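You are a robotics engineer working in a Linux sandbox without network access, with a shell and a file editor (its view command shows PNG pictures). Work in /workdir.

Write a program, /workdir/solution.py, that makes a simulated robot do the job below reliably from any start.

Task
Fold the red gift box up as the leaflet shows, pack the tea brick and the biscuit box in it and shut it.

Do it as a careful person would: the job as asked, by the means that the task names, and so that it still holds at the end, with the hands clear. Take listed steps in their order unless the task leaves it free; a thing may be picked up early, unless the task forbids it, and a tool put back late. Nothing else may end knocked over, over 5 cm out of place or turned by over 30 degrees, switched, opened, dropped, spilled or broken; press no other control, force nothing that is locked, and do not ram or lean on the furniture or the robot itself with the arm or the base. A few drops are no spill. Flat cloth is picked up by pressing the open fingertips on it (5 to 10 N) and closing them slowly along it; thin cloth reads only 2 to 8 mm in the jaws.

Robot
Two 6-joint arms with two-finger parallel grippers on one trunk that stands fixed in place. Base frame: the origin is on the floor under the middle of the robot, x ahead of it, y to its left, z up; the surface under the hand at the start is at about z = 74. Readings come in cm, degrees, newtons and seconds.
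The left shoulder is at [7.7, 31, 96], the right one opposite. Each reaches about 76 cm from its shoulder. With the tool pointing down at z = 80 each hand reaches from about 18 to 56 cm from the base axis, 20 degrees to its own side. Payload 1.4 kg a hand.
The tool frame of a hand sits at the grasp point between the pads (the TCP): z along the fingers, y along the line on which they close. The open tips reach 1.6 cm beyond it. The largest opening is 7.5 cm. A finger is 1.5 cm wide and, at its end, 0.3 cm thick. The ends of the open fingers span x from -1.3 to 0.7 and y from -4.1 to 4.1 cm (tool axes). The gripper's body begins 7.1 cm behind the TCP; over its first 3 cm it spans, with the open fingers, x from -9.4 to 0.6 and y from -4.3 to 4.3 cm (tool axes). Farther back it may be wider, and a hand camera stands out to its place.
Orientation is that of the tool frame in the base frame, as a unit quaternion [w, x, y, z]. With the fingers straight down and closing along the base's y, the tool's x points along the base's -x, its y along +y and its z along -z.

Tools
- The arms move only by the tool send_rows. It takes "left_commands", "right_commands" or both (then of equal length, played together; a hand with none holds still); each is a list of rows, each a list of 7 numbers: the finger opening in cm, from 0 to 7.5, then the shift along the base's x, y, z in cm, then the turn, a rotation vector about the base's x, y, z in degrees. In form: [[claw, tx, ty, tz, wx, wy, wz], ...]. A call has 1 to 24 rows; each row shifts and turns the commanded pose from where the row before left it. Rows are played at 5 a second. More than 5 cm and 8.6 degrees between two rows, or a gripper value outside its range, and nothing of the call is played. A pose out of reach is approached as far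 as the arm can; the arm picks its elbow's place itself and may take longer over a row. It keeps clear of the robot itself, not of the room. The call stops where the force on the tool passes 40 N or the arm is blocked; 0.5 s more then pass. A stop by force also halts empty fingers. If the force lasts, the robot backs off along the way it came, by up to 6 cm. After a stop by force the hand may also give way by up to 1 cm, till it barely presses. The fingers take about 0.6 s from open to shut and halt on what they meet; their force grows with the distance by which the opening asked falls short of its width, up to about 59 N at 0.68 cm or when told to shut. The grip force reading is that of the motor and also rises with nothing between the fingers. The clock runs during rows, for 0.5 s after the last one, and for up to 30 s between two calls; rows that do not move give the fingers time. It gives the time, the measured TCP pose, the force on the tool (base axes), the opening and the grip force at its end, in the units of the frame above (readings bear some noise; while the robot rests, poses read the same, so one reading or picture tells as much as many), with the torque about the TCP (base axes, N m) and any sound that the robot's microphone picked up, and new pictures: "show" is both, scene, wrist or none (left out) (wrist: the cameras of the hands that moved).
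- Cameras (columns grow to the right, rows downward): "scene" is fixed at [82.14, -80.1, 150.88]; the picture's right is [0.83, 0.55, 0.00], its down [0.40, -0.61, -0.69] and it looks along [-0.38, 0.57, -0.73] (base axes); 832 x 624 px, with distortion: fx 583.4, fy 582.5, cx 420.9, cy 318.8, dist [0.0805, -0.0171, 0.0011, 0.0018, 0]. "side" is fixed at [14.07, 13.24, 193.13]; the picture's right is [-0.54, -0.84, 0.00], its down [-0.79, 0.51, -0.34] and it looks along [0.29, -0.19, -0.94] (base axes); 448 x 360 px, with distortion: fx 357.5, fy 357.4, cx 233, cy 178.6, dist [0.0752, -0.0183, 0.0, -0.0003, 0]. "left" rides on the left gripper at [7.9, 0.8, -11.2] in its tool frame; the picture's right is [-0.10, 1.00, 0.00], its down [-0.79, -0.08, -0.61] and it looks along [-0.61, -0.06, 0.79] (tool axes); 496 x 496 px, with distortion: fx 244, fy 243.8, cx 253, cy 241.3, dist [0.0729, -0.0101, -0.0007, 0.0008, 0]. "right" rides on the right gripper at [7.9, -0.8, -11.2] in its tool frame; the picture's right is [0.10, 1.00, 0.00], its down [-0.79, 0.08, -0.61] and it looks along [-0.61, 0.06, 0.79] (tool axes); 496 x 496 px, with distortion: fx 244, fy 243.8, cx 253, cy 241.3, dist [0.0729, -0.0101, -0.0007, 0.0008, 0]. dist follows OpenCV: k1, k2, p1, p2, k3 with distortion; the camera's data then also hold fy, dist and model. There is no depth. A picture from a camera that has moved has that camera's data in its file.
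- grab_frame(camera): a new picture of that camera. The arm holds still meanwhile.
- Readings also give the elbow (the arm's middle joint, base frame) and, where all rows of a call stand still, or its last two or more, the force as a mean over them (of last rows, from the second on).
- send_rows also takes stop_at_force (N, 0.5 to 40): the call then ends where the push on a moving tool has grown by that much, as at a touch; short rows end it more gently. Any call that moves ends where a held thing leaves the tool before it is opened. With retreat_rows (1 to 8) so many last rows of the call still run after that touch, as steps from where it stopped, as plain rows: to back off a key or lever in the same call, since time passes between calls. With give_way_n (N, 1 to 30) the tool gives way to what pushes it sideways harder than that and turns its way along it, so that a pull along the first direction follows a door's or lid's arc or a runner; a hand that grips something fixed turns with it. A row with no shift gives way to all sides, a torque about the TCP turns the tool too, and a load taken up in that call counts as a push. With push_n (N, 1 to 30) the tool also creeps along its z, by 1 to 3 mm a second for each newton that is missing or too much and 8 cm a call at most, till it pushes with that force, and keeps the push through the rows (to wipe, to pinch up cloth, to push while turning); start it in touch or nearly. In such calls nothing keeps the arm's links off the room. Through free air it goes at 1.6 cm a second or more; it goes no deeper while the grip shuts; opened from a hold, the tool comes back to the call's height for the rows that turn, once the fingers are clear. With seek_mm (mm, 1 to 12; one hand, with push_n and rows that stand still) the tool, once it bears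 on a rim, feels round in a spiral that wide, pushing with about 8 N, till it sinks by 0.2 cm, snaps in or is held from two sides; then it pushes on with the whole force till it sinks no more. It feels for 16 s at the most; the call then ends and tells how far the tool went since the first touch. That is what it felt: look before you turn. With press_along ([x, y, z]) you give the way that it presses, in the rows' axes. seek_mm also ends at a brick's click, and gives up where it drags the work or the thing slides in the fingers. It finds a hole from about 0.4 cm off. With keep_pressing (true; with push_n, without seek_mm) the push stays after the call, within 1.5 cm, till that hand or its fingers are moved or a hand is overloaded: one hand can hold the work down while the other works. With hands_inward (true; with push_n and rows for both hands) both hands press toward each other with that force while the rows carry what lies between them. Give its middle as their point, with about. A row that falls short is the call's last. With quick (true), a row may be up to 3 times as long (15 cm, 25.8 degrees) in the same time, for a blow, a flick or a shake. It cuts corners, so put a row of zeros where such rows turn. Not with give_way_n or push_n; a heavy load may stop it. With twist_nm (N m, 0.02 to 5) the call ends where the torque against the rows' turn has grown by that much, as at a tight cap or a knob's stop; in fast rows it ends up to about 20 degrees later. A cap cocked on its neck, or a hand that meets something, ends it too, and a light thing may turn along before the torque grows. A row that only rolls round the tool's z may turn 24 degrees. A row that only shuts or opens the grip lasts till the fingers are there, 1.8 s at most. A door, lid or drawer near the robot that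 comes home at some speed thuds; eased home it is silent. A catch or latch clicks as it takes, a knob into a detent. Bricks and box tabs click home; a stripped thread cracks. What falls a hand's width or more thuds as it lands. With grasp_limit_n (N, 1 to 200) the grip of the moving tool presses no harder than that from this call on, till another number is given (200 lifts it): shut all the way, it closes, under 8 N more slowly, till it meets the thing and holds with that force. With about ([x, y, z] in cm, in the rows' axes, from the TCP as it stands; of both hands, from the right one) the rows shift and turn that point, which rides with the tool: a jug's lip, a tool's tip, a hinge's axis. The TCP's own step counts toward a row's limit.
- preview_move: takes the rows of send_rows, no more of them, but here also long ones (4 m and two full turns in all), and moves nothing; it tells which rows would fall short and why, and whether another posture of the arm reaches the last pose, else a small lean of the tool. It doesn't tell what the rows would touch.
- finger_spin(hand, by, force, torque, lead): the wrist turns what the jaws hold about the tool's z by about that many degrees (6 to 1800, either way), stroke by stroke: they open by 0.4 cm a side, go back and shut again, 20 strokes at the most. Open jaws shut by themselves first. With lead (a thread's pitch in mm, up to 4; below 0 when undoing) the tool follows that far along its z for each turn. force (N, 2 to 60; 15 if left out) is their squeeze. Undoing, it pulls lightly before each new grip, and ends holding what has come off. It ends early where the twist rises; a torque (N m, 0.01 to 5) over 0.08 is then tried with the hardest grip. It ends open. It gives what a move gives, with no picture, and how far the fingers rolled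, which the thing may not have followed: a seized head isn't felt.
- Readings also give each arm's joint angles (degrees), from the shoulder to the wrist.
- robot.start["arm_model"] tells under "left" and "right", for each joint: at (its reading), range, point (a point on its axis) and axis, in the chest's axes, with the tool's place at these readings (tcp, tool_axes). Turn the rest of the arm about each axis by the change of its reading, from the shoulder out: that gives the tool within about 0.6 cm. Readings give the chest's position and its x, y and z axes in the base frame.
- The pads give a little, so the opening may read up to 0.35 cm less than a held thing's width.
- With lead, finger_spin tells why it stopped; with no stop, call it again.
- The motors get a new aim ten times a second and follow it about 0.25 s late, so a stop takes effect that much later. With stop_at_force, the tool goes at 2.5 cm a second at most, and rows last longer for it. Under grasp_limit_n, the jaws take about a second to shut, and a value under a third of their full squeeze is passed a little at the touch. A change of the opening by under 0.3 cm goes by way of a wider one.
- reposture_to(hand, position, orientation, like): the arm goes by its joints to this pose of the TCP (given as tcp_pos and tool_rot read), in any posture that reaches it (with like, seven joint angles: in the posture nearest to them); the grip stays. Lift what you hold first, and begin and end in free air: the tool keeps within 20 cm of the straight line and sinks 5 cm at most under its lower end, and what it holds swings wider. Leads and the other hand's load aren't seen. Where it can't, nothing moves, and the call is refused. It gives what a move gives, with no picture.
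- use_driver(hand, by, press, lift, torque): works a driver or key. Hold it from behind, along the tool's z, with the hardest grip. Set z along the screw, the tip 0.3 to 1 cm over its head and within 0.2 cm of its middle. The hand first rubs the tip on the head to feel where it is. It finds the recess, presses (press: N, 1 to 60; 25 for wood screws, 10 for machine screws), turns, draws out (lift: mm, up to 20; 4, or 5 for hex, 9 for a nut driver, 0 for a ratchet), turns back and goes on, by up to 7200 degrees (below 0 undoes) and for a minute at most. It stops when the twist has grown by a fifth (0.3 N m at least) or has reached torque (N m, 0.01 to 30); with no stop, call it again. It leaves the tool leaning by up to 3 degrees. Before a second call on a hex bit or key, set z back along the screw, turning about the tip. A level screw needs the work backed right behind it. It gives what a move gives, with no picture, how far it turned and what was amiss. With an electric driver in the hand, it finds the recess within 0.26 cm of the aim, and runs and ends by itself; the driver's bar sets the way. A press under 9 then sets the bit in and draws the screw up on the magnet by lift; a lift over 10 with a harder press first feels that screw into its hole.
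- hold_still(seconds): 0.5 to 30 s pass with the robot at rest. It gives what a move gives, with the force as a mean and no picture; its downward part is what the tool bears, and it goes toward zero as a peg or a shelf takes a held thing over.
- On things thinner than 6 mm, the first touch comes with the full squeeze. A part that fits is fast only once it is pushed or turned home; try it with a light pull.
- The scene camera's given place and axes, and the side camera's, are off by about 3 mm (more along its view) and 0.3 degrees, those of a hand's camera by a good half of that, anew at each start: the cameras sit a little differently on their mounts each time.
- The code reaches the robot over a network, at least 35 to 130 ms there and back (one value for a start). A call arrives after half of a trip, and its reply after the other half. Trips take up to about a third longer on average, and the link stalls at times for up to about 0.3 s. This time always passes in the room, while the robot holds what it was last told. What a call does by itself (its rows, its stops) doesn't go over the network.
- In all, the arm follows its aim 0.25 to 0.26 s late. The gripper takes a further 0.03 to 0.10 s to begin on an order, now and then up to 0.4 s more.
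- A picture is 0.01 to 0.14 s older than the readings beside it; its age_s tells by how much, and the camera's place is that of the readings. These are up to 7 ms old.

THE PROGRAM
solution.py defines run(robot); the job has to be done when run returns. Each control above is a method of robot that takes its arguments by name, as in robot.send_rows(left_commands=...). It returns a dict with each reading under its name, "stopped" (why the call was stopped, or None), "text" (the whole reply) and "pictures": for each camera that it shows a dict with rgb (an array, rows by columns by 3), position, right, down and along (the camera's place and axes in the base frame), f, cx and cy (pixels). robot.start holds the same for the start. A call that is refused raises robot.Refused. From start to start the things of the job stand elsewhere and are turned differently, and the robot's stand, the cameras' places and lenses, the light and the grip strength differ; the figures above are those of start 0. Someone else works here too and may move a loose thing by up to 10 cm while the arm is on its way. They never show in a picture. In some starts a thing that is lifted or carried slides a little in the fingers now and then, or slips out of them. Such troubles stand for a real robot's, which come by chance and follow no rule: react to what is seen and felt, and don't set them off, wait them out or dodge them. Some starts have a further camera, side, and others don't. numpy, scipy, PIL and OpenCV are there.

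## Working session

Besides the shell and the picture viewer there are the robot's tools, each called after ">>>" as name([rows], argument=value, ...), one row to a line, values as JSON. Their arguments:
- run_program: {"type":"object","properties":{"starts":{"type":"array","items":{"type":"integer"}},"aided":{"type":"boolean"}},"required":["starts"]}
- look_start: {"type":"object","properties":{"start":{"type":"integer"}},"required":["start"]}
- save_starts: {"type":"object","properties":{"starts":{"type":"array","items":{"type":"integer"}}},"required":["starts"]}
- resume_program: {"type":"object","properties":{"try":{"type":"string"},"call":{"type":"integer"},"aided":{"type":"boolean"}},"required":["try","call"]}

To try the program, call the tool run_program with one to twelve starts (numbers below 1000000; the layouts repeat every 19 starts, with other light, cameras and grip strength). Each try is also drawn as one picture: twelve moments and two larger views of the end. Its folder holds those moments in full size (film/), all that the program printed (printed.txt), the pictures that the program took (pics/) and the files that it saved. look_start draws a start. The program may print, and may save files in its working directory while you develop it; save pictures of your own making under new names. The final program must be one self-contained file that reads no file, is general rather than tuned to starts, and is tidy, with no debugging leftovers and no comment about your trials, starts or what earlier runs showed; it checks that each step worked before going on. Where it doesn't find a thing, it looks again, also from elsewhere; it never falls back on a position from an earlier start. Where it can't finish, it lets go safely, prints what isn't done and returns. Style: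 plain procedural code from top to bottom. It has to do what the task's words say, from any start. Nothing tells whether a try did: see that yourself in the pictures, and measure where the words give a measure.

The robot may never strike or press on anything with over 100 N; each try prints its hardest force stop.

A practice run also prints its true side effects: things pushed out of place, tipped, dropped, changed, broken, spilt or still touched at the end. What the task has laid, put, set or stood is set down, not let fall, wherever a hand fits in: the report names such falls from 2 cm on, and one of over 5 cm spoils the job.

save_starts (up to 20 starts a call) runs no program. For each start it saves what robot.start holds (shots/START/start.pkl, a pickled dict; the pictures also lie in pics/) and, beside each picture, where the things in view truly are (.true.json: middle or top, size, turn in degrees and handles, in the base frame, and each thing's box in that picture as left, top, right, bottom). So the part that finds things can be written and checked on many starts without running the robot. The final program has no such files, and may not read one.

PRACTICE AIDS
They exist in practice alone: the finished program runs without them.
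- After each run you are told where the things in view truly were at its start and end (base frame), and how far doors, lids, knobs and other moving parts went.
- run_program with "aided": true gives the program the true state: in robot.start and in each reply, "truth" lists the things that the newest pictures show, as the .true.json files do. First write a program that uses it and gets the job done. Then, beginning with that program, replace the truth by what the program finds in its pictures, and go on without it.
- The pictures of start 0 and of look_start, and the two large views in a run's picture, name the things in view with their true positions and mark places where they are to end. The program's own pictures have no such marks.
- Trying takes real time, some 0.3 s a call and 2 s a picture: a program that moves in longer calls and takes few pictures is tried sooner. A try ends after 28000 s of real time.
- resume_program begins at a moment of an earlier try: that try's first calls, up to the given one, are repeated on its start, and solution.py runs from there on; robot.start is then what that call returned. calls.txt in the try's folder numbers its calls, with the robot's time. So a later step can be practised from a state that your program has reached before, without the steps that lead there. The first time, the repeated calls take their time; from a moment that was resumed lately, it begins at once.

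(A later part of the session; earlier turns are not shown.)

```bash
cd /workdir; cat dev/find.py dev/mot.py dev/shape.py dev/dbg.py
```

```text
# ---------------------------------------------------------------- finding things on the table
ITEMS = {"tea brick": np.array([9.0, 5.2, 2.0]), "biscuit box": np.array([10.5, 4.8, 1.9])}
CELL = 0.5
MAP_X, MAP_Y = np.meshgrid(np.arange(10, 90, CELL), np.arange(-62, 62, CELL), indexing="ij")
CORNERS = np.array([[x, y, z] for x in (-0.5, 0.5) for y in (-0.5, 0.5) for z in (-0.5, 0.5)])


def camera_of(view):
    return view["k"], *view_pose(view, S["x"], np.zeros(6))[:2]


def from_above(view, image, height):
    """An image laid out on the map of the table; zero where the camera does not look."""
    uv, depth = to_pixels(*camera_of(view), np.stack([MAP_X, MAP_Y, np.full_like(MAP_X, TABLE_Z + height)], -1))
    return sample(image, np.clip(uv, -50, 5000)) * (depth > 3)


def evidence(view, name):
    """For each pixel: 1 where it has the thing's colour, -1 where it has not, 0 where the robot may hide it."""
    if "wood" not in view:
        table = (MAP_X > 27) & (MAP_X < 75) & (np.abs(MAP_Y) < 52)
        colours = np.stack([from_above(view, view[key], 0)[table] for key in ("red", "warm", "light")], 1)
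        wood = (colours[:, 0] < view["level"] - 0.04) & (colours[:, 1] > view["warm level"]) & (colours[:, 2] > 50)
        view["wood"] = np.median(colours[wood], 0) if wood.sum() > 30 else np.array([0.13, 0.2, 100])
    red, warm = view["red"] - view["wood"][0], view["warm"] - view["wood"][1]
    pale, green = -(red + warm) / 0.12, 0.6 * warm - red
    if name == "tea brick":
        value = (pale - 0.5) / 0.25 - 9 * (np.abs(red - warm) > 0.07)
    elif name == "biscuit box":
        value = (green - 0.105) / 0.04
    else:
        value = (view["red"] - view["level"]) / 0.05
    hidden = ((pale > 1.6) | (view["light"] < 14)) & (green < 0.105) & (view["red"] < view["level"])
    return (np.clip(value, -1, 1) * ~hidden).astype(np.float32)


def best_match(views, name, height, outlines, yaws):
    """The place where flat outlines agree best with the views, and the share of them that is seen there."""
    maps = np.array([from_above(view, evidence(view, name), height) for view in views])
    weights = np.array([0.6 if view["name"] in HANDS else 1.0 for view in views])[:, None, None]
    merged = np.sum(maps * weights, 0) / np.maximum(np.sum(np.abs(maps) * weights, 0), 0.6)
    half = int(max(np.abs(outline).max() for outline in outlines) * 1.2 / CELL) + 6
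    best = (-np.inf, None)
    for yaw in yaws:
        inside = np.zeros((2 * half + 1, 2 * half + 1), np.uint8)
        for outline in outlines:
            cells = np.asarray(outline) @ rot_z(yaw)[:2, :2].T / CELL + half
            cv2.fillPoly(inside, [np.round(cells[:, ::-1] * 8).astype(np.int32)], 1, cv2.LINE_8, 3)
        ring = cv2.dilate(inside, np.ones((11, 11), np.uint8)) - cv2.dilate(inside, np.ones((3, 3), np.uint8))
        kernel = (inside / inside.sum() - ring / ring.sum()) / 2
        score = cv2.filter2D(merged.astype(np.float32), -1, kernel.astype(np.float32), borderType=cv2.BORDER_CONSTANT)
        at = np.unravel_index(np.argmax(score), score.shape)
        if score[at] > best[0]:
            best = (score[at], np.array([MAP_X[at], MAP_Y[at], yaw]))
    return best


def find_blank(views):
    return best_match(views, "box", CARD, [PANELS[name][3] for name in NAMES], np.arange(-180, 180, 4))


def find_item(views, name):
    size = ITEMS[name]
    return best_match(views, name, 0.7 * size[2], [CORNERS[[0, 2, 6, 4], :2] * size[:2]], np.arange(-90, 90, 10))


def outline_score(camera, image, corners, band):
    """How well a brick with these corners fills its outline in a picture, and nothing outside it."""
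    uv, depth = to_pixels(*camera, corners)
    hull = cv2.convexHull(uv.astype(np.float32))[:, 0]
    sides = np.roll(hull, -1, 0) - hull
    lengths = np.linalg.norm(sides, axis=1) + 1e-6
    outward = np.c_[sides[:, 1], -sides[:, 0]] / lengths[:, None]
    outward *= np.sign(np.sum(outward * (hull - hull.mean(0))))
    reach = np.array([-1, -0.6, -0.2, 0.2, 0.6, 1]) * max(band * camera[0][0, 0] / depth.mean(), 2.0)
    points = hull[:, None, None] + sides[:, None, None] * np.linspace(0.04, 0.96, 16)[:, None, None]
    points = points + outward[:, None, None] * reach[:, None]
    values = sample(image, np.clip(points, -50, 5000).reshape(-1, 6, 2)).reshape(len(hull), -1, 6)
    return float(lengths @ np.mean(values * -np.sign(reach), (1, 2)) / lengths.sum())


def fit_item(views, name, pose_of, units):
    """Adjust the figures of which pose_of makes an item's middle and axes. Returns them and their score."""
    pictures = [(camera_of(view), evidence(view, name)) for view in views]

    def misfit(figures, band):
        middle, axes = pose_of(figures * units)
        corners = middle + (CORNERS * ITEMS[name]) @ axes.T
        return 0.002 * figures @ figures - np.mean([outline_score(*picture, corners, band) for picture in pictures])

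    figures = np.zeros(len(units))
    for band in (1.8, 0.8, 0.35):
        simplex = figures + np.vstack([np.zeros(len(units)), np.eye(len(units))]) * band / 2
        result = minimize(misfit, figures, (band,), "Nelder-Mead", options={"initial_simplex": simplex, "xatol": 0.02, "fatol": 0.002})
        figures = result.x
    return figures * units, -result.fun


def refine_item(views, name, spot):
    def lying(change):
        return np.r_[spot[:2] + change[:2], TABLE_Z + ITEMS[name][2] / 2], rot_z(spot[2] + change[2])

    change, score = fit_item(views, name, lying, np.array([1.0, 1.0, 10.0]))
    return score, spot + change

# ---------------------------------------------------------------- moving
STICK = np.array([0.24, 0.8, 0.6, 0.45, 0.5, 0.42])  # degrees by which friction holds each joint back
STIFF = np.array([70.0, 70.0, 80.0, 14.0, 14.0, 8.0])  # N m per radian of each joint's servo
TIP = np.array([0.0, 0.0, 1.75])  # end of the shut fingers in the tool frame
NO_FORCE = np.zeros(3)


class Trouble(Exception):
    pass


def to_base(point):
    """A point of the box frame (z from the table up) in the base frame."""
    return rot_z(place()[2]) @ np.asarray(point, float) + [place()[0], place()[1], TABLE_Z]


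def to_box(point):
    return rot_z(place()[2]).T @ (point - [place()[0], place()[1], TABLE_Z])


def way(point, lean, gap=0.0, finger=0, force=NO_FORCE, at=(0, 0, 0)):
    """A waypoint in the box frame: the fingertips (or that of one finger) on a point, pushing with a force."""
    turn = rot_z(place()[2])
    tool = turn @ (lean if np.ndim(lean) == 2 else tool_axes(*lean))
    return to_base(point) - tool @ (TIP + [0, finger * gap / 2, 0] + at), tool, gap, turn @ np.asarray(force, float)


def aimed(hand):
    return (*true_chain(hand, S["want"][hand], S["x"])[2:], S["gap"][hand], S["push"][hand])


def reachable(hand, pose, room=2.0):
    return joint_room(joints_for(hand, *pose[:2])) >= room


def lead_for(hand, q, force):
    """Degrees by which the joints must be led for the fingertips to push with this force."""
    points, axes, pos, tool = arm_chain(hand, q)
    return np.degrees(np.sum(axes * np.cross(pos + tool @ TIP - points, force), 1) / 100 / STIFF)


def rows_to(poses):
    """Rows for send_rows through lists of (position, axes, opening), and the entry that each row heads for."""
    rows, heads = {hand: [] for hand in poses}, []
    for k in range(len(next(iter(poses.values())))):
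        steps = {}
        for hand, track in poses.items():
            old = track[k - 1] if k else S["aim"][hand]
            steps[hand] = np.r_[track[k][0] - old[0], turn_between(old[1], track[k][1])]
        parts = int(max(max(np.linalg.norm(v[:3]) / 4.8, np.linalg.norm(v[3:]) / 8.4) for v in steps.values())) + 1
        if len(heads) + parts > 24:
            break
        heads += [k] * parts
        for hand, v in steps.items():
            rows[hand] += [[float(poses[hand][k][2]), *(float(c) for c in v / parts)]] * parts
    return rows, heads


def play(tracks, show="none", **options):
    """Run lists of (joints, opening, force), one to a row, leading each joint by its friction and its load."""
    for hand, track in tracks.items():
        tight = min((row[0] for row in track), key=joint_room)
        if joint_room(tight) < 0.8:
            raise Trouble("a pose lies out of the %s arm's reach %s" % (hand, np.round(tight)))
    poses = {hand: [] for hand in tracks}
    for hand, track in tracks.items():
        S["extra"][hand] = NO_FORCE
        for q, gap, force in track:
            S["drag"][hand] = np.clip(S["drag"][hand] + (q - S["want"][hand]) / 0.1, -1, 1)
            poses[hand].append((*forward(hand, q + STICK * S["drag"][hand] + lead_for(hand, q, force)), gap))
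            S["want"][hand], S["gap"][hand], S["push"][hand] = q, gap, force
    while True:
        rows, heads = rows_to(poses)
        left = len(next(iter(poses.values()))) - heads[-1] - 1
        reply = S["reply"] = S["robot"].send_rows(show="none" if left else show, **options,
                                                  **{hand + "_commands": rows[hand] for hand in rows})
        why = reply["stopped"] or next((reply[key] for key in reply if "out of reach" in key), None)
        done = heads[-1] + 1
        S["clicks"] += reply.get("heard", "").count("click")
        if not why:
            S["aim"].update({hand: track[done - 1][:2] for hand, track in poses.items()})
        elif "left the tool" in why and not S["load"]:
            row = re.search(r"row (\d+)", why)
            done = heads[min(int(row.group(1)), len(heads)) - 1] if row else 0
            for hand in HANDS:
                poses.setdefault(hand, [(*S["aim"][hand], S["gap"][hand])] * (heads[-1] + 1 + left))
                S["aim"][hand] = read_pose(reply, hand)
        else:
            for hand in HANDS if reply["stopped"] else tracks:
                S["aim"][hand], S["want"][hand] = read_pose(reply, hand), read_joints(reply, hand)
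                S["drag"][hand], S["push"][hand] = np.zeros(6), NO_FORCE
            note(reply, tracks)
            raise Trouble(why)
        note(reply, tracks)
        poses = {hand: track[done:] for hand, track in poses.items()}
        if not left and not why:
            return reply


def move(speed=12.0, rest=0, show="none", squeeze=None, **paths):
    """Take the hands through lists of waypoints, in straight lines and in step with each other."""
    paths = {hand: [aimed(hand)] + (path if isinstance(path, list) else [path]) for hand, path in paths.items()}
    tracks = {hand: [] for hand in paths}
    for k in range(1, max(len(path) for path in paths.values())):
        legs = {hand: (path[min(k - 1, len(path) - 1)], path[min(k, len(path) - 1)]) for hand, path in paths.items()}
        count = max(max(np.linalg.norm(b[0] - a[0]) * 5 / speed, np.linalg.norm(turn_between(a[1], b[1])) / min(6.0, speed),
                        abs(b[2] - a[2]) / 2.0, np.linalg.norm(b[3] - a[3]) / 6.0) for a, b in legs.values())
        count = max(1, int(np.ceil(count - 1e-6)))
        for hand, (a, b) in legs.items():
            turn = turn_between(a[1], b[1])
            for f in np.arange(1, count + 1) / count:
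                tool = turned(turn * f) @ a[1]
                tip = (a[0] + a[1] @ TIP) * (1 - f) + (b[0] + b[1] @ TIP) * f
                tracks[hand].append((joints_for(hand, tip - tool @ TIP, tool), a[2] + (b[2] - a[2]) * f, a[3] + (b[3] - a[3]) * f))
    for hand, track in tracks.items():
        track += [track[-1] if track else (S["want"][hand], S["gap"][hand], S["push"][hand])] * rest
    return play(tracks, show, **({"grasp_limit_n": squeeze} if squeeze else {}))


def swing(rest=0, show="none", **targets):
    """Take the hands to waypoints through free air, turning the joints evenly."""
    goal = {hand: joints_for(hand, *target[:2]) for hand, target in targets.items()}
    count = 1
    while True:
        tracks = {hand: [S["want"][hand] + (q - S["want"][hand]) * i / count for i in range(count + 1)]
                  for hand, q in goal.items()}
        poses = [[forward(hand, q) for q in track] for hand, track in tracks.items()]
        if all(np.linalg.norm(b[0] - a[0]) < 3.2 and np.linalg.norm(turn_between(a[1], b[1])) < 6.0
               for row in poses for a, b in zip(row, row[1:])):
            break
        count += 1
    return play({hand: [(q, targets[hand][2], NO_FORCE) for q in track[1:] + [track[-1]] * rest]
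                 for hand, track in tracks.items()}, show)


def tip_now(hand, finger=0, at=(0, 0, 0)):
    pos, tool = hand_pose(hand)
    return to_box(pos + tool @ (TIP + [0, finger * S["gap"][hand] / 2, 0] + at))


def tip_aimed(hand, finger=0, at=(0, 0, 0)):
    pos, tool = aimed(hand)[:2]
    return to_box(pos + tool @ (TIP + [0, finger * S["gap"][hand] / 2, 0] + at))


def missing_force(hand):
    """The further push (box frame) that would bring the fingertips to where they are aimed."""
    q = S["want"][hand]
    points, axes, pos, tool = arm_chain(hand, q)
    levers = np.cross(axes, pos + tool @ TIP - points)
    give = levers.T @ (levers / STIFF[:, None]) / 100
    return rot_z(-place()[2]) @ np.linalg.solve(give, rot_z(place()[2]) @ (tip_aimed(hand) - tip_now(hand)))


def nudge(hand, waypoint, speed=8.0, gain=0.7, most=12.0):
    """Go to a waypoint against an unknown load, with the push that was missing at the ones before."""
    extra = S["extra"][hand]
    move(speed, **{hand: (*waypoint[:3], waypoint[3] + extra)})
    trace(hand)
    S["extra"][hand] = extra + gain * rot_z(place()[2]) @ missing_force(hand)
    if np.linalg.norm(S["extra"][hand]) > most:
        raise Trouble("the %s hand is held back" % hand)


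def wait(seconds):
    S["reply"] = S["robot"].hold_still(seconds=seconds)
    note(S["reply"], {})

# ---------------------------------------------------------------- the arms' bulk, as balls
def balls(a, b, r0, r1=None, step=1.5):
    n = max(1, int(np.ceil(np.linalg.norm(np.subtract(b, a)) / step)))
    return [[*(np.array(a) + np.subtract(b, a) * i / n), r0 + ((r0 if r1 is None else r1) - r0) * i / n] for i in range(n + 1)]


GRIPPER = np.array(balls((-4.4, -4.6, -7.6), (-4.4, 4.6, -7.6), 1.8) + balls((-7.6, -3.2, -7.6), (-7.6, 3.2, -7.6), 1.8)
                   + balls((-1.2, -3.2, -7.6), (-1.2, 3.2, -7.6), 1.8) + balls((-4.4, 0, -10.5), (-4.4, 0, -19), 3.1)
                   + balls((-2, 0, -12), (7.9, 0, -12), 0.8) + [[8.6, 0, -12.0, 1.9], [-8.3, 0, -10.5, 1.8]])
FINGER = np.array(balls((-0.4, 0.1, 1.55), (0.4, 0.1, 1.55), 0.2, step=0.4) + balls((0.3, 0.15, 1.2), (0, 1.2, -4.6), 0.25, 1.3, 0.7)
                  + balls((-0.7, 0.15, 1.2), (-7.8, 1.2, -4.9), 0.25, 1.3, 0.7) + balls((-2, 1.1, -4.2), (-5.5, 1.1, -4.5), 1.2))
WRIST_BALLS = np.array(balls((0, 0, 0), (0, 0, -4), 3.2) + balls((0, 0, -WRIST), (6.5, 0, -WRIST), 3.6) + balls((0, -1.5, 0), (0, 1.5, 0), 3.5))
FOREARM = np.array(balls((3, -1.3, 5.5), (FORE_X, -1.5, FORE_Z), 2.8, step=2) + balls((3, 1.3, 5.5), (FORE_X, 1.5, FORE_Z), 2.8, step=2)
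                   + balls((0, -2, 0), (0, 2, 0), 3.8) + balls((0, 0, 0), (3, 0, 5), 3.8))
UPPER_ARM = np.array(balls((0, 0, 2), (0, 0, UPPER), 3.0, step=2.5))


def hand_balls(pos, tool, gap):
    local = np.vstack([GRIPPER] + [(FINGER + [0, gap / 2, 0, 0]) * [1, s, 1, 1] for s in (1, -1)])
    return np.c_[local[:, :3] @ tool.T + pos, local[:, 3]]


def arm_balls(hand, q, gap=0.0):
    points, axes, pos, tool = arm_chain(hand, q)
    r1 = rot_z(-SIDE[hand] * q[0])
    parts = ((UPPER_ARM, r1 @ rot_y(q[1]), points[1]), (FOREARM, r1 @ rot_y(q[1] + q[2] - 90), points[2]),
             (WRIST_BALLS, r1 @ rot_y(q[1] + q[2] + q[3] - 180), points[3]))
    return np.vstack([np.c_[b[:, :3] @ r.T + t, b[:, 3]] for b, r, t in parts] + [hand_balls(pos, tool, gap)])


def room_between(a, b):
    return np.min(np.linalg.norm(a[:, None, :3] - b[None, :, :3], axis=2) - a[:, None, 3] - b[None, :, 3])

import pickle, time
np.set_printoptions(suppress=True, precision=2, linewidth=200)
LOG = []
SHORT = {"front wall": "F", "back wall": "B", "lid": "lid", "tuck flap": "tuck", "left front ear": "LFe", "left back ear": "LBe",
         "right front ear": "RFe", "right back ear": "RBe", "left outer wall": "Lo", "left wall top": "Lt", "left inner wall": "Li",
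         "right outer wall": "Ro", "right wall top": "Rt", "right inner wall": "Ri", "left lid wing": "Lw", "right lid wing": "Rw"}
def truth(reply=None):
    return {t["name"].replace("red gift box ", ""): t for t in (reply or S["reply"]).get("truth", [])}
def tstr(reply=None):
    T = truth(reply); b = T.get("red gift box"); out = ""
    if b: out = "box %s %.0f t%s" % (b["centre"], b["yaw"] + 90, b.get("tilt"))
    return out + " " + " ".join("%s=%.0f" % (SHORT[k], T[k]["now"]) for k in SHORT if k in T and abs(T[k]["now"]) > 1)
def note(reply, tracks):
    LOG.append(dict(t=reply["time_s"], want={h: S["want"][h].copy() for h in HANDS}, drag={h: S["drag"][h].copy() for h in HANDS},
                    aim=dict(S["aim"]), push=dict(S["push"]), gap=dict(S["gap"]), x=S["x"].copy(), cov=S["cov"].copy(), r={**reply, "pictures": {}, "text": ""}))
    for k in reply:
        if any(w in k for w in ("leant", "sound", "heard", "click")): print("   !", k, reply[k])
def say(tag, *hands):
    r = S["reply"]
    print("#%d %s" % (len(LOG), tag), " ".join("%s %s d%s F%s" % (h[0].upper(), tip_now(h), tip_now(h) - tip_aimed(h), np.round(r.get(h + "_mean force", r[h + "_ft_force"]), 0)) for h in hands), tstr())
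def dump():
    pickle.dump(LOG, open("log.pkl", "wb"))
def resume(run, call):
    L = pickle.load(open("/workdir/runs/%s/log.pkl" % run, "rb"))
    e = [l for l in L if abs(l["t"] - S["reply"]["time_s"]) < 0.3][-1] if call is None else L[call - 1]
    for k in ("want", "drag", "aim", "push", "gap", "x", "cov"): S[k] = e[k]
    LOG.extend({**l, "r": {**l["r"], "pictures": {}, "text": ""}} for l in L[:call])
def run(robot):
    begin(robot)
    try:
        main()
    except Trouble as e:
        print("TROUBLE", e)
    finally:
        dump()
def calibrate_dev():
    b = truth()["red gift box"]
    S["x"][PLACE_AT:PLACE_AT + 3] = [*b["centre"][:2], b["yaw"] + 90]
    fit_views([v for v in views_of(S["reply"]) if v["name"] not in HANDS])
    c = np.array([place()[0], place()[1], TABLE_Z])
    for h in HANDS:
        s = SIDE[h]
        for d, o in (((-4, 10, 20), (-40, 5, 0)), ((-8, 4, 12), (0, 10, -15)), ((0, 5, 10), (-100, 10, 15)), ((-4, 10, 20), (-50, 20, 10))):
            swing(rest=1, show="wrist", **{h: (c + np.array(d) * [1, s, 1], tool_axes(o[0] * s, o[1], o[2] * s), 0.0)})
            print(h, "%.2f" % fit_views(views_of(S["reply"])), place(), end="; ")
        swing(**{h: (np.array([30, 30 * s, 96.0]), tool_axes(-30 * s, 10), 0.0)})
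    print("\n", S["x"][:18], "\n", S["x"][18:36])
def sync_place(off):
    b = truth()["red gift box"]
    S["x"][PLACE_AT:PLACE_AT + 2] = np.array(b["centre"][:2]) + off
def place_offset():
    return place()[:2] - np.array(truth()["red gift box"]["centre"][:2])
def fine():
    return ' '.join('%s=%.1f' % (SHORT[k], t['now']) for k, t in truth().items() if k in SHORT and abs(t['now']) > .15)
def rep(tag, h, finger=0):
    r = S["reply"]; b = truth().get("red gift box")
    print("#%d" % len(LOG), tag, tip_now(h, finger), "d", tip_now(h, finger) - tip_aimed(h, finger), "F", np.round(rot_z(-place()[2]) @ r[h + "_ft_force"], 0), fine(), b and (b["centre"], b["yaw"] + 90))
def seen(share):
    if LOG: LOG[-1].update(x=S["x"].copy(), cov=S["cov"].copy())
    T = truth(); a = angles(); b = T.get("red gift box")
    full = {"front": "front wall", "back": "back wall", "lid": "lid", "tuck": "tuck flap"}
    for h in HANDS:
        full.update({h + " " + k: h + " " + v for k, v in (("front ear", "front ear"), ("back ear", "back ear"), ("outer", "outer wall"), ("top", "wall top"), ("inner", "inner wall"), ("wing", "lid wing"))})
    out = ["%s %.0f/%s" % (SHORT[full[n]], a[n], "%.0f" % T[full[n]]["now"] if full[n] in T else "?") for n in a
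           if abs(a[n]) > 2.5 or (full[n] in T and abs(T[full[n]]["now"]) > 2.5)]
    print("#%d look %.2f" % (len(LOG), share), np.round(place(), 1), b and (b["centre"][:2], b["yaw"] + 90, b.get("tilt")), " ".join(out))
def first(run, call):
    if "DRY" in globals():
        L = pickle.load(open("/workdir/runs/%s/log.pkl" % run, "rb")); S["reply"] = L[call - 1]["r"]
    resume(run, call)
    if not all(np.linalg.norm(read_pose(LOG[-1]["r"], h)[0] - read_pose(S["reply"], h)[0]) < 0.5 for h in HANDS): print("DIVERGED", LOG[-1]["t"], S["reply"]["time_s"])
QUIET = [False]
def trace(h):
    if not QUIET[0]: print(" #%d %s" % (len(LOG), h[0]), np.round(tip_aimed(h), 1), np.round(tip_now(h) - tip_aimed(h), 1), np.round(rot_z(-place()[2]) @ S["push"][h]), "F", np.round(rot_z(-place()[2]) @ S["reply"][h + "_ft_force"]), "g%.2f" % S["reply"][h + "_finger_gap"], " ".join("%s=%.0f" % (SHORT[k], t["now"]) for k, t in truth().items() if k in SHORT and (not WATCH or SHORT[k] in WATCH) and abs(t["now"]) > 1))
WATCH = []
def dev(tag, *v):
    if not QUIET[0] or tag != "pry": print("  ", tag, *np.round(v, 1), " ".join("%s=%.0f" % (SHORT[k], t["now"]) for k, t in truth().items() if k in SHORT and (not WATCH or SHORT[k] in WATCH) and abs(t["now"]) > 1), (truth().get("red gift box") or {}).get("tilt") or "")
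```

```bash
cd /workdir; sed -n 1,290p dev/steps.py
```

```text
# ---------------------------------------------------------------- steps
WORK_PLACE = np.array([38.3, 11.0, 0.0])  # where both arms reach all round the box
PAD = (0.6, 0, 0)  # the corner of a fingertip that a forward lean sets on the table


def both(make):
    return {hand: make(hand) for hand in HANDS}


def other(hand):
    return HANDS[hand == "left"]


def set_place(value):
    S["x"][PLACE_AT:PLACE_AT + 3] = value


def guess(spread, **folds):
    for name, value in folds.items():
        expect(ANGLE_AT[name.replace("_", " ")], value, spread)


def stops(start, end, step):
    return np.linspace(start, end, int(abs(end - start) / step) + 2)[1:]


def turned_about(waypoint, point, turn, gap=None, force=NO_FORCE):
    """A waypoint carried round a point of the box frame."""
    frame = rot_z(place()[2])
    r, c = frame @ turn @ frame.T, to_base(point)
    return c + r @ (waypoint[0] - c), r @ waypoint[1], waypoint[2] if gap is None else gap, frame @ np.asarray(force, float)


def home(hand):
    return np.array([30, 32 * SIDE[hand], 94.0]), tool_axes(-30 * SIDE[hand], 10), 0.0, NO_FORCE


def raised(hand, by, gap=None):
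    pos, tool, old_gap, _ = aimed(hand)
    return pos + [0, 0, by], tool, old_gap if gap is None else gap, NO_FORCE


def look(reply=None):
    share = fit_views(views_of(reply or S["reply"]))
    seen(share)
    if share < 0.1:
        raise Trouble("the box is not where it should be")
    return share


def edge_way(hand, x, crease, r, angle, force=(0, 0), out=0.0, z0=0.0, drag=NO_FORCE):
    """One fingertip at the end of a flap that stands at this angle; the force is inward and upward."""
    s = SIDE[hand]
    point = (x, s * (crease + r * np.cos(angle * RAD) + out), z0 + r * np.sin(angle * RAD))
    tool = rot_x(s * 0.33 * angle) @ tool_axes(7 * s, 7 + 0.22 * angle, -9 * s)
    return way(point, tool, 3.4, int(s), np.array([0, -s * force[0], force[1]]) + drag, PAD)


def edge_tip(hand):
    return tip_now(hand, int(SIDE[hand]), PAD)


def land_at_ends(x, reach):
    """Set a fingertip of each hand on the table at opposite ends of the blank."""
    swing(**both(lambda h: edge_way(h, x, reach, 0, 0, out=1.2, z0=5)))
    move(8, **both(lambda h: edge_way(h, x, reach, 0, 0, out=1.2, z0=1.0)))
    move(1.5, **both(lambda h: edge_way(h, x, reach, 0, 0, (0, -3), 1.2)))


def leave_ends(x, reach):
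    move(8, **both(lambda h: edge_way(h, x, reach, 0, 0, out=2.5, z0=max(edge_tip(h)[2], 0.3))))
    move(12, 1, "both", **both(lambda h: raised(h, 8)))
    loosen_place(0.7, 2.5)


def carry(goal, x, reach):
    land_at_ends(x, reach)
    move(4, **both(lambda h: edge_way(h, x, reach, 0, 0, (6, -3))))
    paths, start = both(lambda h: []), place().copy()
    for f in np.linspace(0, 1, 6)[1:]:
        before = both(lambda h: to_base((x, SIDE[h] * reach, 0)))
        set_place(start + f * (goal - start))
        for h in HANDS:
            step = to_box(before[h]) - (x, SIDE[h] * reach, 0)
            paths[h].append(edge_way(h, x, reach, 0, 0, (6, -3), drag=-3.0 * step / max(np.linalg.norm(step), 0.2)))
    move(5, 1, **paths)
    leave_ends(x, reach)


def pry(x, crease, r, lift, knee, angle, squeeze=9.0):
    """Squeeze the blank end to end and bend both flaps up by the friction on their ends."""
    def edge(hand, a, force):
        return edge_way(hand, x, crease, r, a, force, 0.0, z0[hand])

    def load(a):
        return squeeze, min(lift, 0.6 + a * lift / knee) / np.cos(a * RAD) - squeeze * np.tan(a * RAD)

    land_at_ends(x, crease + r)
    move(3, 1, **both(lambda h: [edge_way(h, x, crease, r, 0, (inward, -5)) for inward in (4, squeeze)]))
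    z0 = both(lambda h: edge_tip(h)[2])
    asked, got = both(lambda h: 0.0), both(lambda h: 0.0)
    for _ in range(11):
        for h in HANDS:
            asked[h] += np.clip(0.9 * (angle + 3 - got[h]), 0, 8)
        move(3, 1, **both(lambda h: edge(h, asked[h], load(got[h]))))
        got = both(lambda h: np.degrees(np.arcsin(np.clip((edge_tip(h)[2] - z0[h]) / r, 0, 1))))
        dev("pry", *got.values())
        slipped = edge_tip("left")[1] - edge_tip("right")[1] < sum(crease + r * np.cos(got[h] * RAD) for h in HANDS) - 3
        if slipped or min(got.values()) > angle - 2:
            break
    move(3, **both(lambda h: [edge(h, got[h] - 15, load(got[h] - 15)), edge(h, got[h] - 15, (0, 0))]))
    leave_ends(x, crease + r)


def park_dev(hand, name, spot, start=11):
    import json, glob
    t = [t for f in glob.glob("/workdir/shots/%d/pics/*.true.json" % start) for t in json.load(open(f))["things"] if t["name"] == name][0]
    yaw = (t["yaw"] + 90) % 180 - 90
    def grip(xy, z, yaw, gap):
        tool = tool_axes(yaw, 25)
        return np.array([*xy, TABLE_Z + z]) - tool @ TIP, tool, gap, NO_FORCE
    swing(**{hand: grip(t["centre"][:2], 9, yaw, 7.5)})
    move(8, 1, **{hand: grip(t["centre"][:2], 0.8, yaw, 7.5)})
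    move(8, 3, **{hand: grip(t["centre"][:2], 0.8, yaw, 0.0)})
    move(10, **{hand: [grip(t["centre"][:2], 2.2, yaw, 0.0), grip(spot, 2.2, 0, 0.0), grip(spot, 0.7, 0, 0.0)]})
    move(8, 2, **{hand: grip(spot, 0.7, 0, 7.5)})
    move(12, **{hand: raised(hand, 9)})
    swing(**{hand: home(hand)})


def press(hand, point, lean, force):
    """Hold the box down with shut fingertips."""
    swing(**{hand: way((*point, 8), lean)})
    move(8, **{hand: way((*point, 1.3), lean)})
    move(1.5, **{hand: way((*point, 0.5), lean, force=(0, 0, -3))})
    move(8, **{hand: way((*point, 0.5), lean, force=(0, 0, -force))})


def let_go(hand, by=9):
    move(10, **{hand: [raised(hand, 0), raised(hand, by)]})


def aside(hand, gap=0.0):
    return way((-3, 21 * SIDE[hand], 17), (-45 * SIDE[hand], 25, 0), gap)


def step_back(cm=0.5, degrees=1.5):
    """Lift both hands off, take them aside and see how the box stands."""
    move(14, **both(lambda h: [raised(h, 0), raised(h, max(0.0, 9.5 - tip_aimed(h)[2]))]))
    swing(1, "both", **both(lambda h: aside(h, S["gap"][h])))
    loosen_place(cm, degrees)
    return look()


def crease_back_ear(hand):
    """Fold a back ear flat onto the lying wall, so that it springs back to upright."""
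    s, name = SIDE[hand], hand + " back ear"

    def behind(angle, force=0.0):
        along, normal = rot_x(s * angle) @ [0, s, 0], rot_x(s * angle) @ [0, 0, 1]
        lean = (10 * s, 0, -s * np.interp(angle, (90, 170), (35, 15)))
        return way([9, 9.5 * s, 0.15] + 4.2 * along - 0.45 * normal, lean, force=force * normal)

    press(other(hand), (9, -3 * s), (-30 * s, 3, 17 * s), 18)
    swing(**{hand: way((9, 18 * s, 5), (10 * s, 0, -35 * s))})
    move(8, **{hand: [way((9, y * s, 0.6), (10 * s, 0, -35 * s)) for y in (16.5, 14.2)]})
    guess(4, **{name: 172})
    move(10, **{hand: [behind(a, 2) for a in stops(15, 174, 15)]})
    wait(0.5)
    guess(6, **{name: 92})
    move(12, **{hand: [behind(a) for a in stops(174, 75, 20)]})
    step_back()


def grip_ear(hand, tilt, pitch, up=2.6):
    """Take a standing back ear between the pads; the wall stands at this tilt."""
    s, e = SIDE[hand], angles()[hand + " back ear"]

    def on_ear(back, gap):
        point = [5.9, 0, 0.15] + rot_y(-tilt) @ [up, s * (9.5 + 3.5 * np.cos(e * RAD)), 2.8]
        return way(point, (0, pitch, 0), gap, at=(0, 0, back))

    if np.linalg.norm(on_ear(0, 4)[0] - aimed(hand)[0]) > 7:
        swing(**{hand: on_ear(6, 4)})
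    move(10, **{hand: on_ear(0, 4)})
    move(10, 3, **{hand: on_ear(0, 0)})
    return aimed(hand)


def loosen_front(hand):
    """Keep the front wall on the table and tip the floor up by a back ear, which starts the front crease."""
    s, holder = SIDE[hand], other(hand)
    press(holder, (-8.3, -1 * s), (-35 * s, -10, 22 * s), 15)
    grip = grip_ear(hand, 0, -8)

    def tipped(angle, force=0.0):
        return turned_about(grip, (-5.9, 0, 0.15), rot_y(-angle), force=rot_y(-angle - 15) @ [0, 0, force])

    move(8, 3, **{hand: [tipped(a, 2.5) for a in stops(0, 58, 10)]})
    dev("tipped")
    move(10, **{hand: [tipped(a, 0.5) for a in stops(58, 22, 10)]})
    guess(6, front=26)
    move(8, **{holder: [raised(holder, 0), way((-9, -3 * s, 7), (-35 * s, -10, 22 * s))]})
    move(8, **{hand: [tipped(a) for a in stops(22, 0, 10)]})
    move(10, 2, **{hand: raised(hand, 0, 4)})
    step_back()


def crease_front_wall(hand, depth):
    """Fold the front wall down over the floor with the nearer of the open fingers."""
    s, start = SIDE[hand], angles()["front"]

    def behind(angle, force=0.0, r=None):
        along, normal = rot_y(angle) @ [-1, 0, 0], rot_y(angle) @ [0, 0, 1]
        r = np.interp(angle, (30, 90), (5.7, 5.0)) if r is None else r
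        lean = (-90 * s, 30, s * np.interp(angle, (50, 110), (25, 10)))
        return way([-5.9, 4.5 * s, 0.15] + r * along - 0.4 * normal, lean, 7.5, -int(s), force * normal)

    press(other(hand), (2.6, -4.5 * s), (20 * s, 14, 25 * s), 22)
    swing(**{hand: raised_from(behind(start - 12, r=7.3), 7)})
    move(8, **{hand: behind(start - 12, r=7.3)})
    for angle in (start - 8, *stops(start - 8, depth, 16), depth):
        guess(5, front=max(angle, start))
        nudge(hand, behind(angle, np.interp(angle, (start - 8, 55, 130, 150), (0, 4, 4, 9))), most=20)
    wait(12)
    guess(6, front=0.57 * depth)
    move(10, **{hand: [behind(a, np.interp(a, (90, depth), (0, 3))) for a in stops(depth, 75, 20)]})
    step_back()


def raised_from(waypoint, by):
    return (waypoint[0] + [0, 0, by], *waypoint[1:])


def crease_front_ear(hand, depth):
    """Pinch a front ear from above and twist it round toward its standing wall."""
    s, name = SIDE[hand], hand + " front ear"

    def held(angle, gap, z=3.3, lead=0.0):
        point = [-5.9, 9.5 * s, z] + rot_z(-s * angle) @ [0, 4.0 * s, 0]
        return way(point, (s * (90 - angle - lead), 0, 0), gap)

    press(other(hand), (0, -13 * s), (10 * s, 5, 15 * s), 15)
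    swing(**{hand: held(3, 4, 10, 17)})
    move(10, **{hand: held(3, 4, 3.3, 17)})
    move(8, 2, **{hand: held(20, 0)})
    guess(4, **{name: depth})
    move(8, **{hand: [held(a, 0) for a in stops(20, depth, 12)]})
    dev("twisted")
    wait(15)
    guess(6, **{name: 0.58 * depth})
    move(10, **{hand: [held(a, 0) for a in stops(depth, 0.58 * depth, 12)]})
    move(10, 1, **{hand: raised(hand, 0, 3)})
    guess(3, front=angles()["front"])
    step_back()


def guess_side(hand, spread, outer, fold):
    guess(spread, **{hand + " outer": outer, hand + " top": fold / 2, hand + " inner": fold / 2})


def on_flap(hand, outer, fold, roll, gap=0.0, force=0.0, r=4.6):
    """The inner fingertip behind the inner wall of a side flap that is bent by these angles."""
    s = SIDE[hand]
    point = np.array([-0.4 - max(roll, 0) * (0.03 + 0.004 * gap), 9.83 * s, 0.15])
    for length, angle in ((6.49, outer), (0.69, outer + fold / 2), (r, outer + fold)):
        point += rot_x(s * angle) @ [0, s * length, 0]
    normal = rot_x(s * (outer + fold)) @ [0, 0, 1]
    return way(point - 0.4 * normal, (0, 30, -s * roll), gap, -int(s), force * normal)


def raise_side(hand, gap):
    """Get under a side flap, stand it up and start its fold. A push low on the inner wall breaks the lower crease first."""
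    s = SIDE[hand]
    swing(**{hand: way((-1.4, 26 * s, 5), (0, 30, -35 * s))})
    move(8, **{hand: [way((-1.4, y * s, 0.8), (0, 30, -35 * s)) for y in (25, 22.6)]})
    guess_side(hand, 5, 90, 20)
    move(10, **{hand: [on_flap(hand, a, 20, 35, force=1.0, r=np.interp(a, (50, 90), (4.6, 2.3))) for a in stops(4, 90, 15)]})
    move(8, 1, **{hand: on_flap(hand, 90, 22, 30, gap, 1.5, 2.3)})
    move(4, 1, **{hand: [on_flap(hand, 90, fold, 30, gap, force, 2.3) for fold, force in ((30, 4), (42, 6.5), (55, 6.5))]})
    trace(hand)


def bend_side(hand):
    """Bend a side flap so far that it stays half rolled, and will pass inside the lid's wing."""
    press(other(hand), (-0.5, -4 * SIDE[hand]), (0, 12, 12 * SIDE[hand]), 24)
    raise_side(hand, 0.0)
    guess_side(hand, 5, 90, 65)
    move(8, **{hand: on_flap(hand, 90, 66, 28, force=3.5, r=3.5)})
```

```bash
cd /workdir; sed -n 290,548p dev/steps.py; cat dev/e.py
```

```text
    move(8, **{hand: on_flap(hand, 90, 66, 28, force=3.5, r=3.5)})
    trace(hand)
    wait(3)
    guess_side(hand, 8, 50, 38)
    move(10, **{hand: [on_flap(hand, 80, 55, 28), on_flap(hand, 60, 40, 30), on_flap(hand, 42, 30, 30)]})
    step_back()


def crank_back_wall(hand, start, end, pitch):
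    """Turn the back wall up by one of its ears."""
    grip = grip_ear(hand, start, pitch, 3.4)

    def cranked(angle, force):
        return turned_about(grip, (5.9, 0, 0.15), rot_y(start - angle), force=rot_y(-angle - 37) @ [-0.5 * angle / 10, 0, force])

    for angle in stops(start, end, 20):
        guess(4, back=angle)
        nudge(hand, cranked(angle, 2), speed=10)
    return cranked


def crease_back_wall(hand):
    """Turn the back wall upright in two grips; let go, it stays more than half way up."""
    s = SIDE[hand]
    press(other(hand), (-0.3, -5.2 * s), (0, 27, 9 * s), 15)
    for start, end, pitch, rest in ((0, 56, -6, 25), (25, 92, -16, 46)):
        cranked = crank_back_wall(hand, start, end, pitch)
        wait(3 if start == 0 else 8)
        guess(4, back=rest)
        move(10, **{hand: [cranked(a, 0) for a in stops(end, rest, 10)]})
        move(10, 1, **{hand: raised(hand, 0, 4)})
        dev("free")
    step_back()


def on_side_wall(hand, z, gap, force=0.0):
    return way((-0.4, 9.5 * SIDE[hand], z), (0, 30, 0), gap, force=(0, 0, -force))


def roll_side(hand):
    """Straddle a side flap, shut the fingers on it and press its tabs into the floor."""
    a = angles()
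    outer, fold = a[hand + " outer"], a[hand + " top"] + a[hand + " inner"]
    if outer < 20:
        raise_side(hand, 7.5)
        start = [on_flap(hand, 90, 72, 27, 7.5, 3.5, 3.6)]
    else:
        swing(**{hand: raised_from(on_flap(hand, outer - 12, fold - 10, 25, 7.5), 4)})
        start = [on_flap(hand, outer - 12, fold - 10, 25, 7.5), on_flap(hand, 90, 40, 25, 7.5, 1), on_flap(hand, 90, 70, 25, 7.5, 2)]
    guess_side(hand, 4, 90, 90)
    move(8, **{hand: start + [on_flap(hand, 90, 90, 25, 7.5, 2)]})
    guess_side(hand, 4, 90, 145)
    move(6, **{hand: [straddle(hand, fold, roll) for fold, roll in ((98, 18), (110, 10), (125, 4), (142, 0))]})
    trace(hand)
    wait(7)
    guess_side(hand, 2, 90, 180)
    S["clicks"] = 0
    move(6, **{hand: [straddle(hand, fold, -1) for fold in (155, 165)]})
    move(4, 1, **{hand: on_side_wall(hand, 1.7, 1.7, 5)})
    for _ in range(3):
        move(4, 1, **{hand: on_side_wall(hand, 1.7, 0.8, 5)})
        move(4, 2, **{hand: on_side_wall(hand, 1.7, 0.8, 15)})
        trace(hand)
        S["x"][PLACE_AT:PLACE_AT + 2] += rot_z(place()[2])[:2, 1] * (tip_now(hand) - tip_aimed(hand))[1]
        move(4, 1, **{hand: [on_side_wall(hand, 1.7, 0.8, 3), on_side_wall(hand, 1.7, 1.3, 3)]})
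        trace(hand)
        move(10, **{hand: [on_side_wall(hand, 1.7, 3.0), on_side_wall(hand, 8.3, 3.0), on_side_wall(hand, 8.0, 0.0)]})
        move(2, 1, **{hand: on_side_wall(hand, 7.1, 0.0, 4)})
        move(2, 1, **{hand: on_side_wall(hand, 7.1, 0.0, 14)})
        trace(hand)
        move(10, **{hand: on_side_wall(hand, 8.5, 0.0)})
        if S["clicks"] or "DRY" in globals():
            return
        move(10, **{hand: [on_side_wall(hand, 8.5, 4.0), on_side_wall(hand, 1.7, 4.0)]})
    raise Trouble("the %s wall's tabs did not click" % hand)


def hold_side_wall(hand):
    move(10, **{hand: [on_side_wall(hand, 8.5, 3.0), on_side_wall(hand, 3.0, 3.0)]})
    move(10, 3, **{hand: on_side_wall(hand, 3.0, 0.0)})
    move(10, **{hand: on_side_wall(hand, 3.0, 0.0, 14)})


def loose(hand, gap=4.5):
    """Stop pushing, and open the fingers where they are."""
    move(10, 1, **{hand: [raised(hand, 0), raised(hand, 0, gap)]})


def straddle(hand, fold, roll):
    """The inner fingertip on the inner wall, and the outer finger's pad against the upright outer wall."""
    s = SIDE[hand]
    pos, tool = on_flap(hand, 90, fold, roll)[:2]
    tip = to_box(pos + tool @ TIP)
    across, up = 9.95 - s * tip[1], 6.6 - tip[2]
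    gap = across / np.cos(roll * RAD) if roll > 0 else across * np.cos(roll * RAD) - up * np.sin(roll * RAD)
    force = (0, -s * np.interp(fold, (90, 110, 150, 180), (1, 2, 1, 0)), np.interp(fold, (90, 150, 180), (-2, -2.5, -2)))
    return way(tip, (0, 30, -s * roll), gap, -int(s), force)


def pack_dev(hand, name, spot):
    t = truth().get(name)
    centre, yaw = (t["centre"][:2], (t["yaw"] + 90) % 180 - 90) if t else ((45, 46 if hand == "left" else -42.7), 0)
    width = 5.2 if hand == "left" else 4.8
    def grip(z, gap):
        tool = tool_axes(yaw, 30)
        return np.array([*centre, TABLE_Z + z]) - tool @ TIP, tool, gap, NO_FORCE
    def over(z, gap=0.0, back=0.0, force=0.0):
        return way((spot[0] - back, spot[1], z), (0, 30, 0), gap, force=(0, 0, -force))
    swing(**{hand: grip(8, 7.5)})
    move(8, 1, **{hand: grip(0.9, 7.5)})
    move(8, 3, **{hand: grip(0.9, 0.0)})
    move(12, **{hand: [grip(9.5, 0.0), way((-4, 22 * SIDE[hand], 9.5), (0, 30, 0)), over(9.5, back=4)]})
    move(10, 1, "both", **{hand: over(9.5)})
    move(6, **{hand: over(2.2)})
    move(2, 1, **{hand: over(1.2, force=2)})
    trace(hand)
    move(6, 1, **{hand: over(1.2, width + 0.9)})
    move(10, **{hand: over(9.5, width + 0.9)})
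    swing(**{hand: aside(hand)})
    t = truth().get(name)
    print(name, t and (to_box(np.array(t["centre"])), t["yaw"]))


def on_lid(point, tilt):
    """A point given along the lid, across it and off its inner face; the lid leans forward by the tilt."""
    return [5.9, 0, 0.15] + rot_y(-angles()["back"]) @ [6.51, 0, 0] + rot_y(-90 - tilt) @ np.asarray(point, float)


def lid_tilt():
    return angles()["back"] + angles()["lid"] - 90


def hold_front_wall(hand):
    def at(z, gap, force=0.0):
        return way((-6.05, 5.5 * SIDE[hand], z), (-90 * SIDE[hand], 48, 0), gap, force=(0, 0, -force))

    swing(**{hand: at(10, 3)})
    move(10, **{hand: at(3.6, 3)})
    move(10, 3, **{hand: at(3.6, 0)})
    if np.linalg.norm(place()[:2] - WORK_PLACE[:2]) > 0.6 or abs(place()[2] - WORK_PLACE[2]) > 2:
        set_place(WORK_PLACE)
        move(3, 1, **{hand: at(3.6, 0)})
    move(10, **{hand: at(3.6, 0, 14)})


def crease_wing(hand):
    """Twist a wing square, then pinch it flat against the lid, so that it springs back to square and no farther."""
    s, name, tilt = SIDE[hand], hand + " wing", lid_tilt()
    tool = rot_y(-tilt) @ tool_axes(-90 * s, 61, 0)

    def held(angle, gap, r=3.0):
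        point = on_lid([6.3, 8.7 * s, 0] + rot_x(s * angle) @ [0, r * s, 0], tilt)
        return way(point, rot_y(-tilt) @ tool_axes(s * (angle - 90), 48, 0), gap)

    def behind(angle, force=0.0, r=3.7):
        along, normal = rot_x(s * angle) @ [0, s, 0], rot_x(s * angle) @ [0, 0, 1]
        point = [6.3, 8.7 * s, 0] + r * along - 0.45 * normal
        gap = point[2] + np.interp(angle, (100, 125, 150), (3.5, 1.0, 0.4))
        return way(on_lid(point, tilt), tool, min(gap, 7.5), -int(s), (0, normal[1] * force, 0))

    def pinch(gap):
        return way(on_lid((6.3, 5.6 * s, max(gap / 2 - 0.4, 0.2)), tilt), tool, gap)

    hold_front_wall(other(hand))
    swing(**{hand: raised_from(held(12, 4.5, 7.0), 2)})
    move(10, **{hand: held(5, 4.5)})
    move(10, 2, **{hand: held(5, 0)})
    guess(4, **{name: 105})
    move(10, **{hand: [held(a, 0) for a in stops(5, 105, 12)]})
    guess(4, **{name: 52})
    move(12, **{hand: [held(a, 0) for a in stops(105, 52, 15)]})
    move(12, **{hand: [held(52, 3), held(52, 3, 7.0), behind(25, r=7.0), behind(35)]})
    guess(4, **{name: 172})
    move(8, **{hand: [behind(a, min((a - 45) / 16, 4.5)) for a in stops(50, 155, 18)]})
    trace(hand)
    move(6, 2, **{hand: pinch(0.0)})
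    trace(hand)
    wait(2)
    guess(4, **{name: 99})
    move(8, **{hand: [pinch(1.2)] + [behind(a, r=3.3) for a in (150, 125, 100, 70)] + [behind(50, r=7.0)]})
    trace(hand)
    loose(other(hand))
    guess(1.5, back=85, lid=0)
    step_back()


def crease_tuck(hand, depth):
    """Pinch the tuck flap and turn it forward. It has to stay springy, as it holds the lid shut."""
    s, start = SIDE[hand], lid_tilt()

    def held(angle, gap, back=0.0):
        tilt = start - angle / 10
        point = on_lid([11.44, 3 * s, 0] + rot_y(-angle) @ [2.6, 0, 0], tilt)
        return way(point, rot_y(-tilt - angle) @ tool_axes(-90 * s, 50, 0), gap, at=(0, 0, back))

    hold_front_wall(other(hand))
    swing(**{hand: held(0, 5, 7)})
    move(10, **{hand: held(0, 5)})
    move(10, 3, **{hand: held(0, 0)})
    guess(4, tuck=depth)
    for angle in stops(0, depth, 35):
        move(8, **{hand: [held(a, 0) for a in (angle - 20, angle - 10, angle)]})
    trace(hand)
    guess(6, tuck=0.52 * depth)
    move(10, **{hand: [held(a, 0) for a in stops(depth, 0.52 * depth, 12)]})
    move(10, 1, **{hand: held(0.52 * depth, 4)})
    move(10, **{hand: held(0.52 * depth, 4, 7)})
    loose(other(hand))
    guess(4, lid=angles()["lid"])
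    step_back()


def roof(hand, tilt, tuck, force, r=3.6):
    """One fingertip on the tuck flap, pushing toward the lid's hinge, and the other on the lid."""
    s, lean = SIDE[hand], np.interp(tilt, (22, 60), (0, 33))
    tip, hinge = on_lid([11.44, -s, 0] + rot_y(-tuck) @ [r, 0, -0.15], tilt), on_lid((0, -s, -0.15), tilt)
    inward, normal = (hinge - tip) / np.linalg.norm(hinge - tip), rot_y(-90 - tilt)[:, 2]
    gap = (hinge - tip) @ normal / (rot_y(-lean)[:, 0] @ normal) + np.interp(tuck, (85, 100), (1.5, 0))
    push = force * inward + min(force / 2.5, 2.4) * rot_y(90) @ inward
    return way(tip, rot_y(-lean) @ tool_axes(-90 * s, 25, 0), min(gap, 7.5), -int(s), push, PAD)


def on_top_of_lid(hand, tilt, lean, force, gap=6.0):
    s = SIDE[hand]
    return way(on_lid((8.6, -s, -0.15), tilt), rot_y(-lean) @ tool_axes(-90 * s, 25, 0), gap, int(s),
               force * rot_y(-90 - tilt)[:, 2], PAD)


def behind_box(hand, out, force=0.0, aside=0.0):
    """Both open fingers against the back wall."""
    s = SIDE[hand]
    return way((7.1 + out, (2.6 + aside) * s, 5.4 + aside / 2), (0, -8, -36 * s), 7.5, -int(s), (-force, 0, 0))


def shut_lid(hand):
    """Fold the tuck flap in with one finger while the other brings the lid down; the other hand backs the box."""
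    stop, start, tuck = other(hand), lid_tilt(), angles()["tuck"]
    swing(**{stop: behind_box(stop, 2, aside=10), hand: raised_from(roof(hand, start, tuck - 14, 0, 4.6), 3)})
    move(8, **{stop: [behind_box(stop, 2), behind_box(stop, 0)], hand: roof(hand, start, tuck - 14, 0, 4.6)})
    move(8, **{hand: [roof(hand, min(start + 5, 45), 75, 2, 4.1), roof(hand, min(start + 10, 45), 92, 3.5)]})
    trace(hand)
    for tilt, tuck, force in ((14, 101, 4.5), (28, 106, 5.5), (42, 111, 6.5), (52, 113, 7), (61, 113, 7), (70, 112, 6)):
        if tilt < start + 10:
            continue
        guess(4, lid=tilt + 90 - angles()["back"], tuck=tuck)
        push = roof(hand, tilt, tuck, force)
        move(6, **{hand: push, stop: behind_box(stop, 0, max((rot_z(-place()[2]) @ push[3])[0] - 1, 0))})
        trace(hand)
    move(4, **{hand: on_top_of_lid(hand, 77, 17, 4.5, 4.4), stop: behind_box(stop, 0.3)})
    trace(hand)
    move(6, **{hand: on_top_of_lid(hand, 82, -3, 4.5)})
    trace(hand)
    guess(3, lid=180 - angles()["back"], tuck=90)
    move(3, **{hand: on_top_of_lid(hand, 90, -8, 7)})
    trace(hand)
    wait(20)
    move(8, **{stop: [behind_box(stop, 2), behind_box(stop, 2, aside=10)], hand: on_top_of_lid(hand, 72, -8, 0)})
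    trace(hand)
    step_back()
def main():
    first('048_start11',190)
    WATCH[:]=['Ro','Rt','Ri']; QUIET[0]=True
    roll_side('right'); hold_side_wall('right')
    loose('left',4); move(10,left=way((-1,9.5,10),(0,40,0),4)); swing(1,'both',left=aside('left')); loosen_place(.4,1); guess(2,back=87); look()
    WATCH[:]=['B','Lo','Lt','Li']
    roll_side('left'); loose('right'); guess(3,back=85); step_back()
    pack_dev('left','tea brick',(0.6,3.0)); pack_dev('right','biscuit box',(0.55,-3.4)); step_back()
    for h in HANDS: crease_wing(h)
    crease_tuck('right',100)
    QUIET[0]=False; WATCH[:]=['F','B','lid','tuck']
    shut_lid('left')
    T=truth(); print(fine())
    if 'lid' in T and T['lid']['now']<80:
        guess(1,lid=T['lid']['now'],tuck=T['tuck flap']['now'],back=85); shut_lid('left')
```

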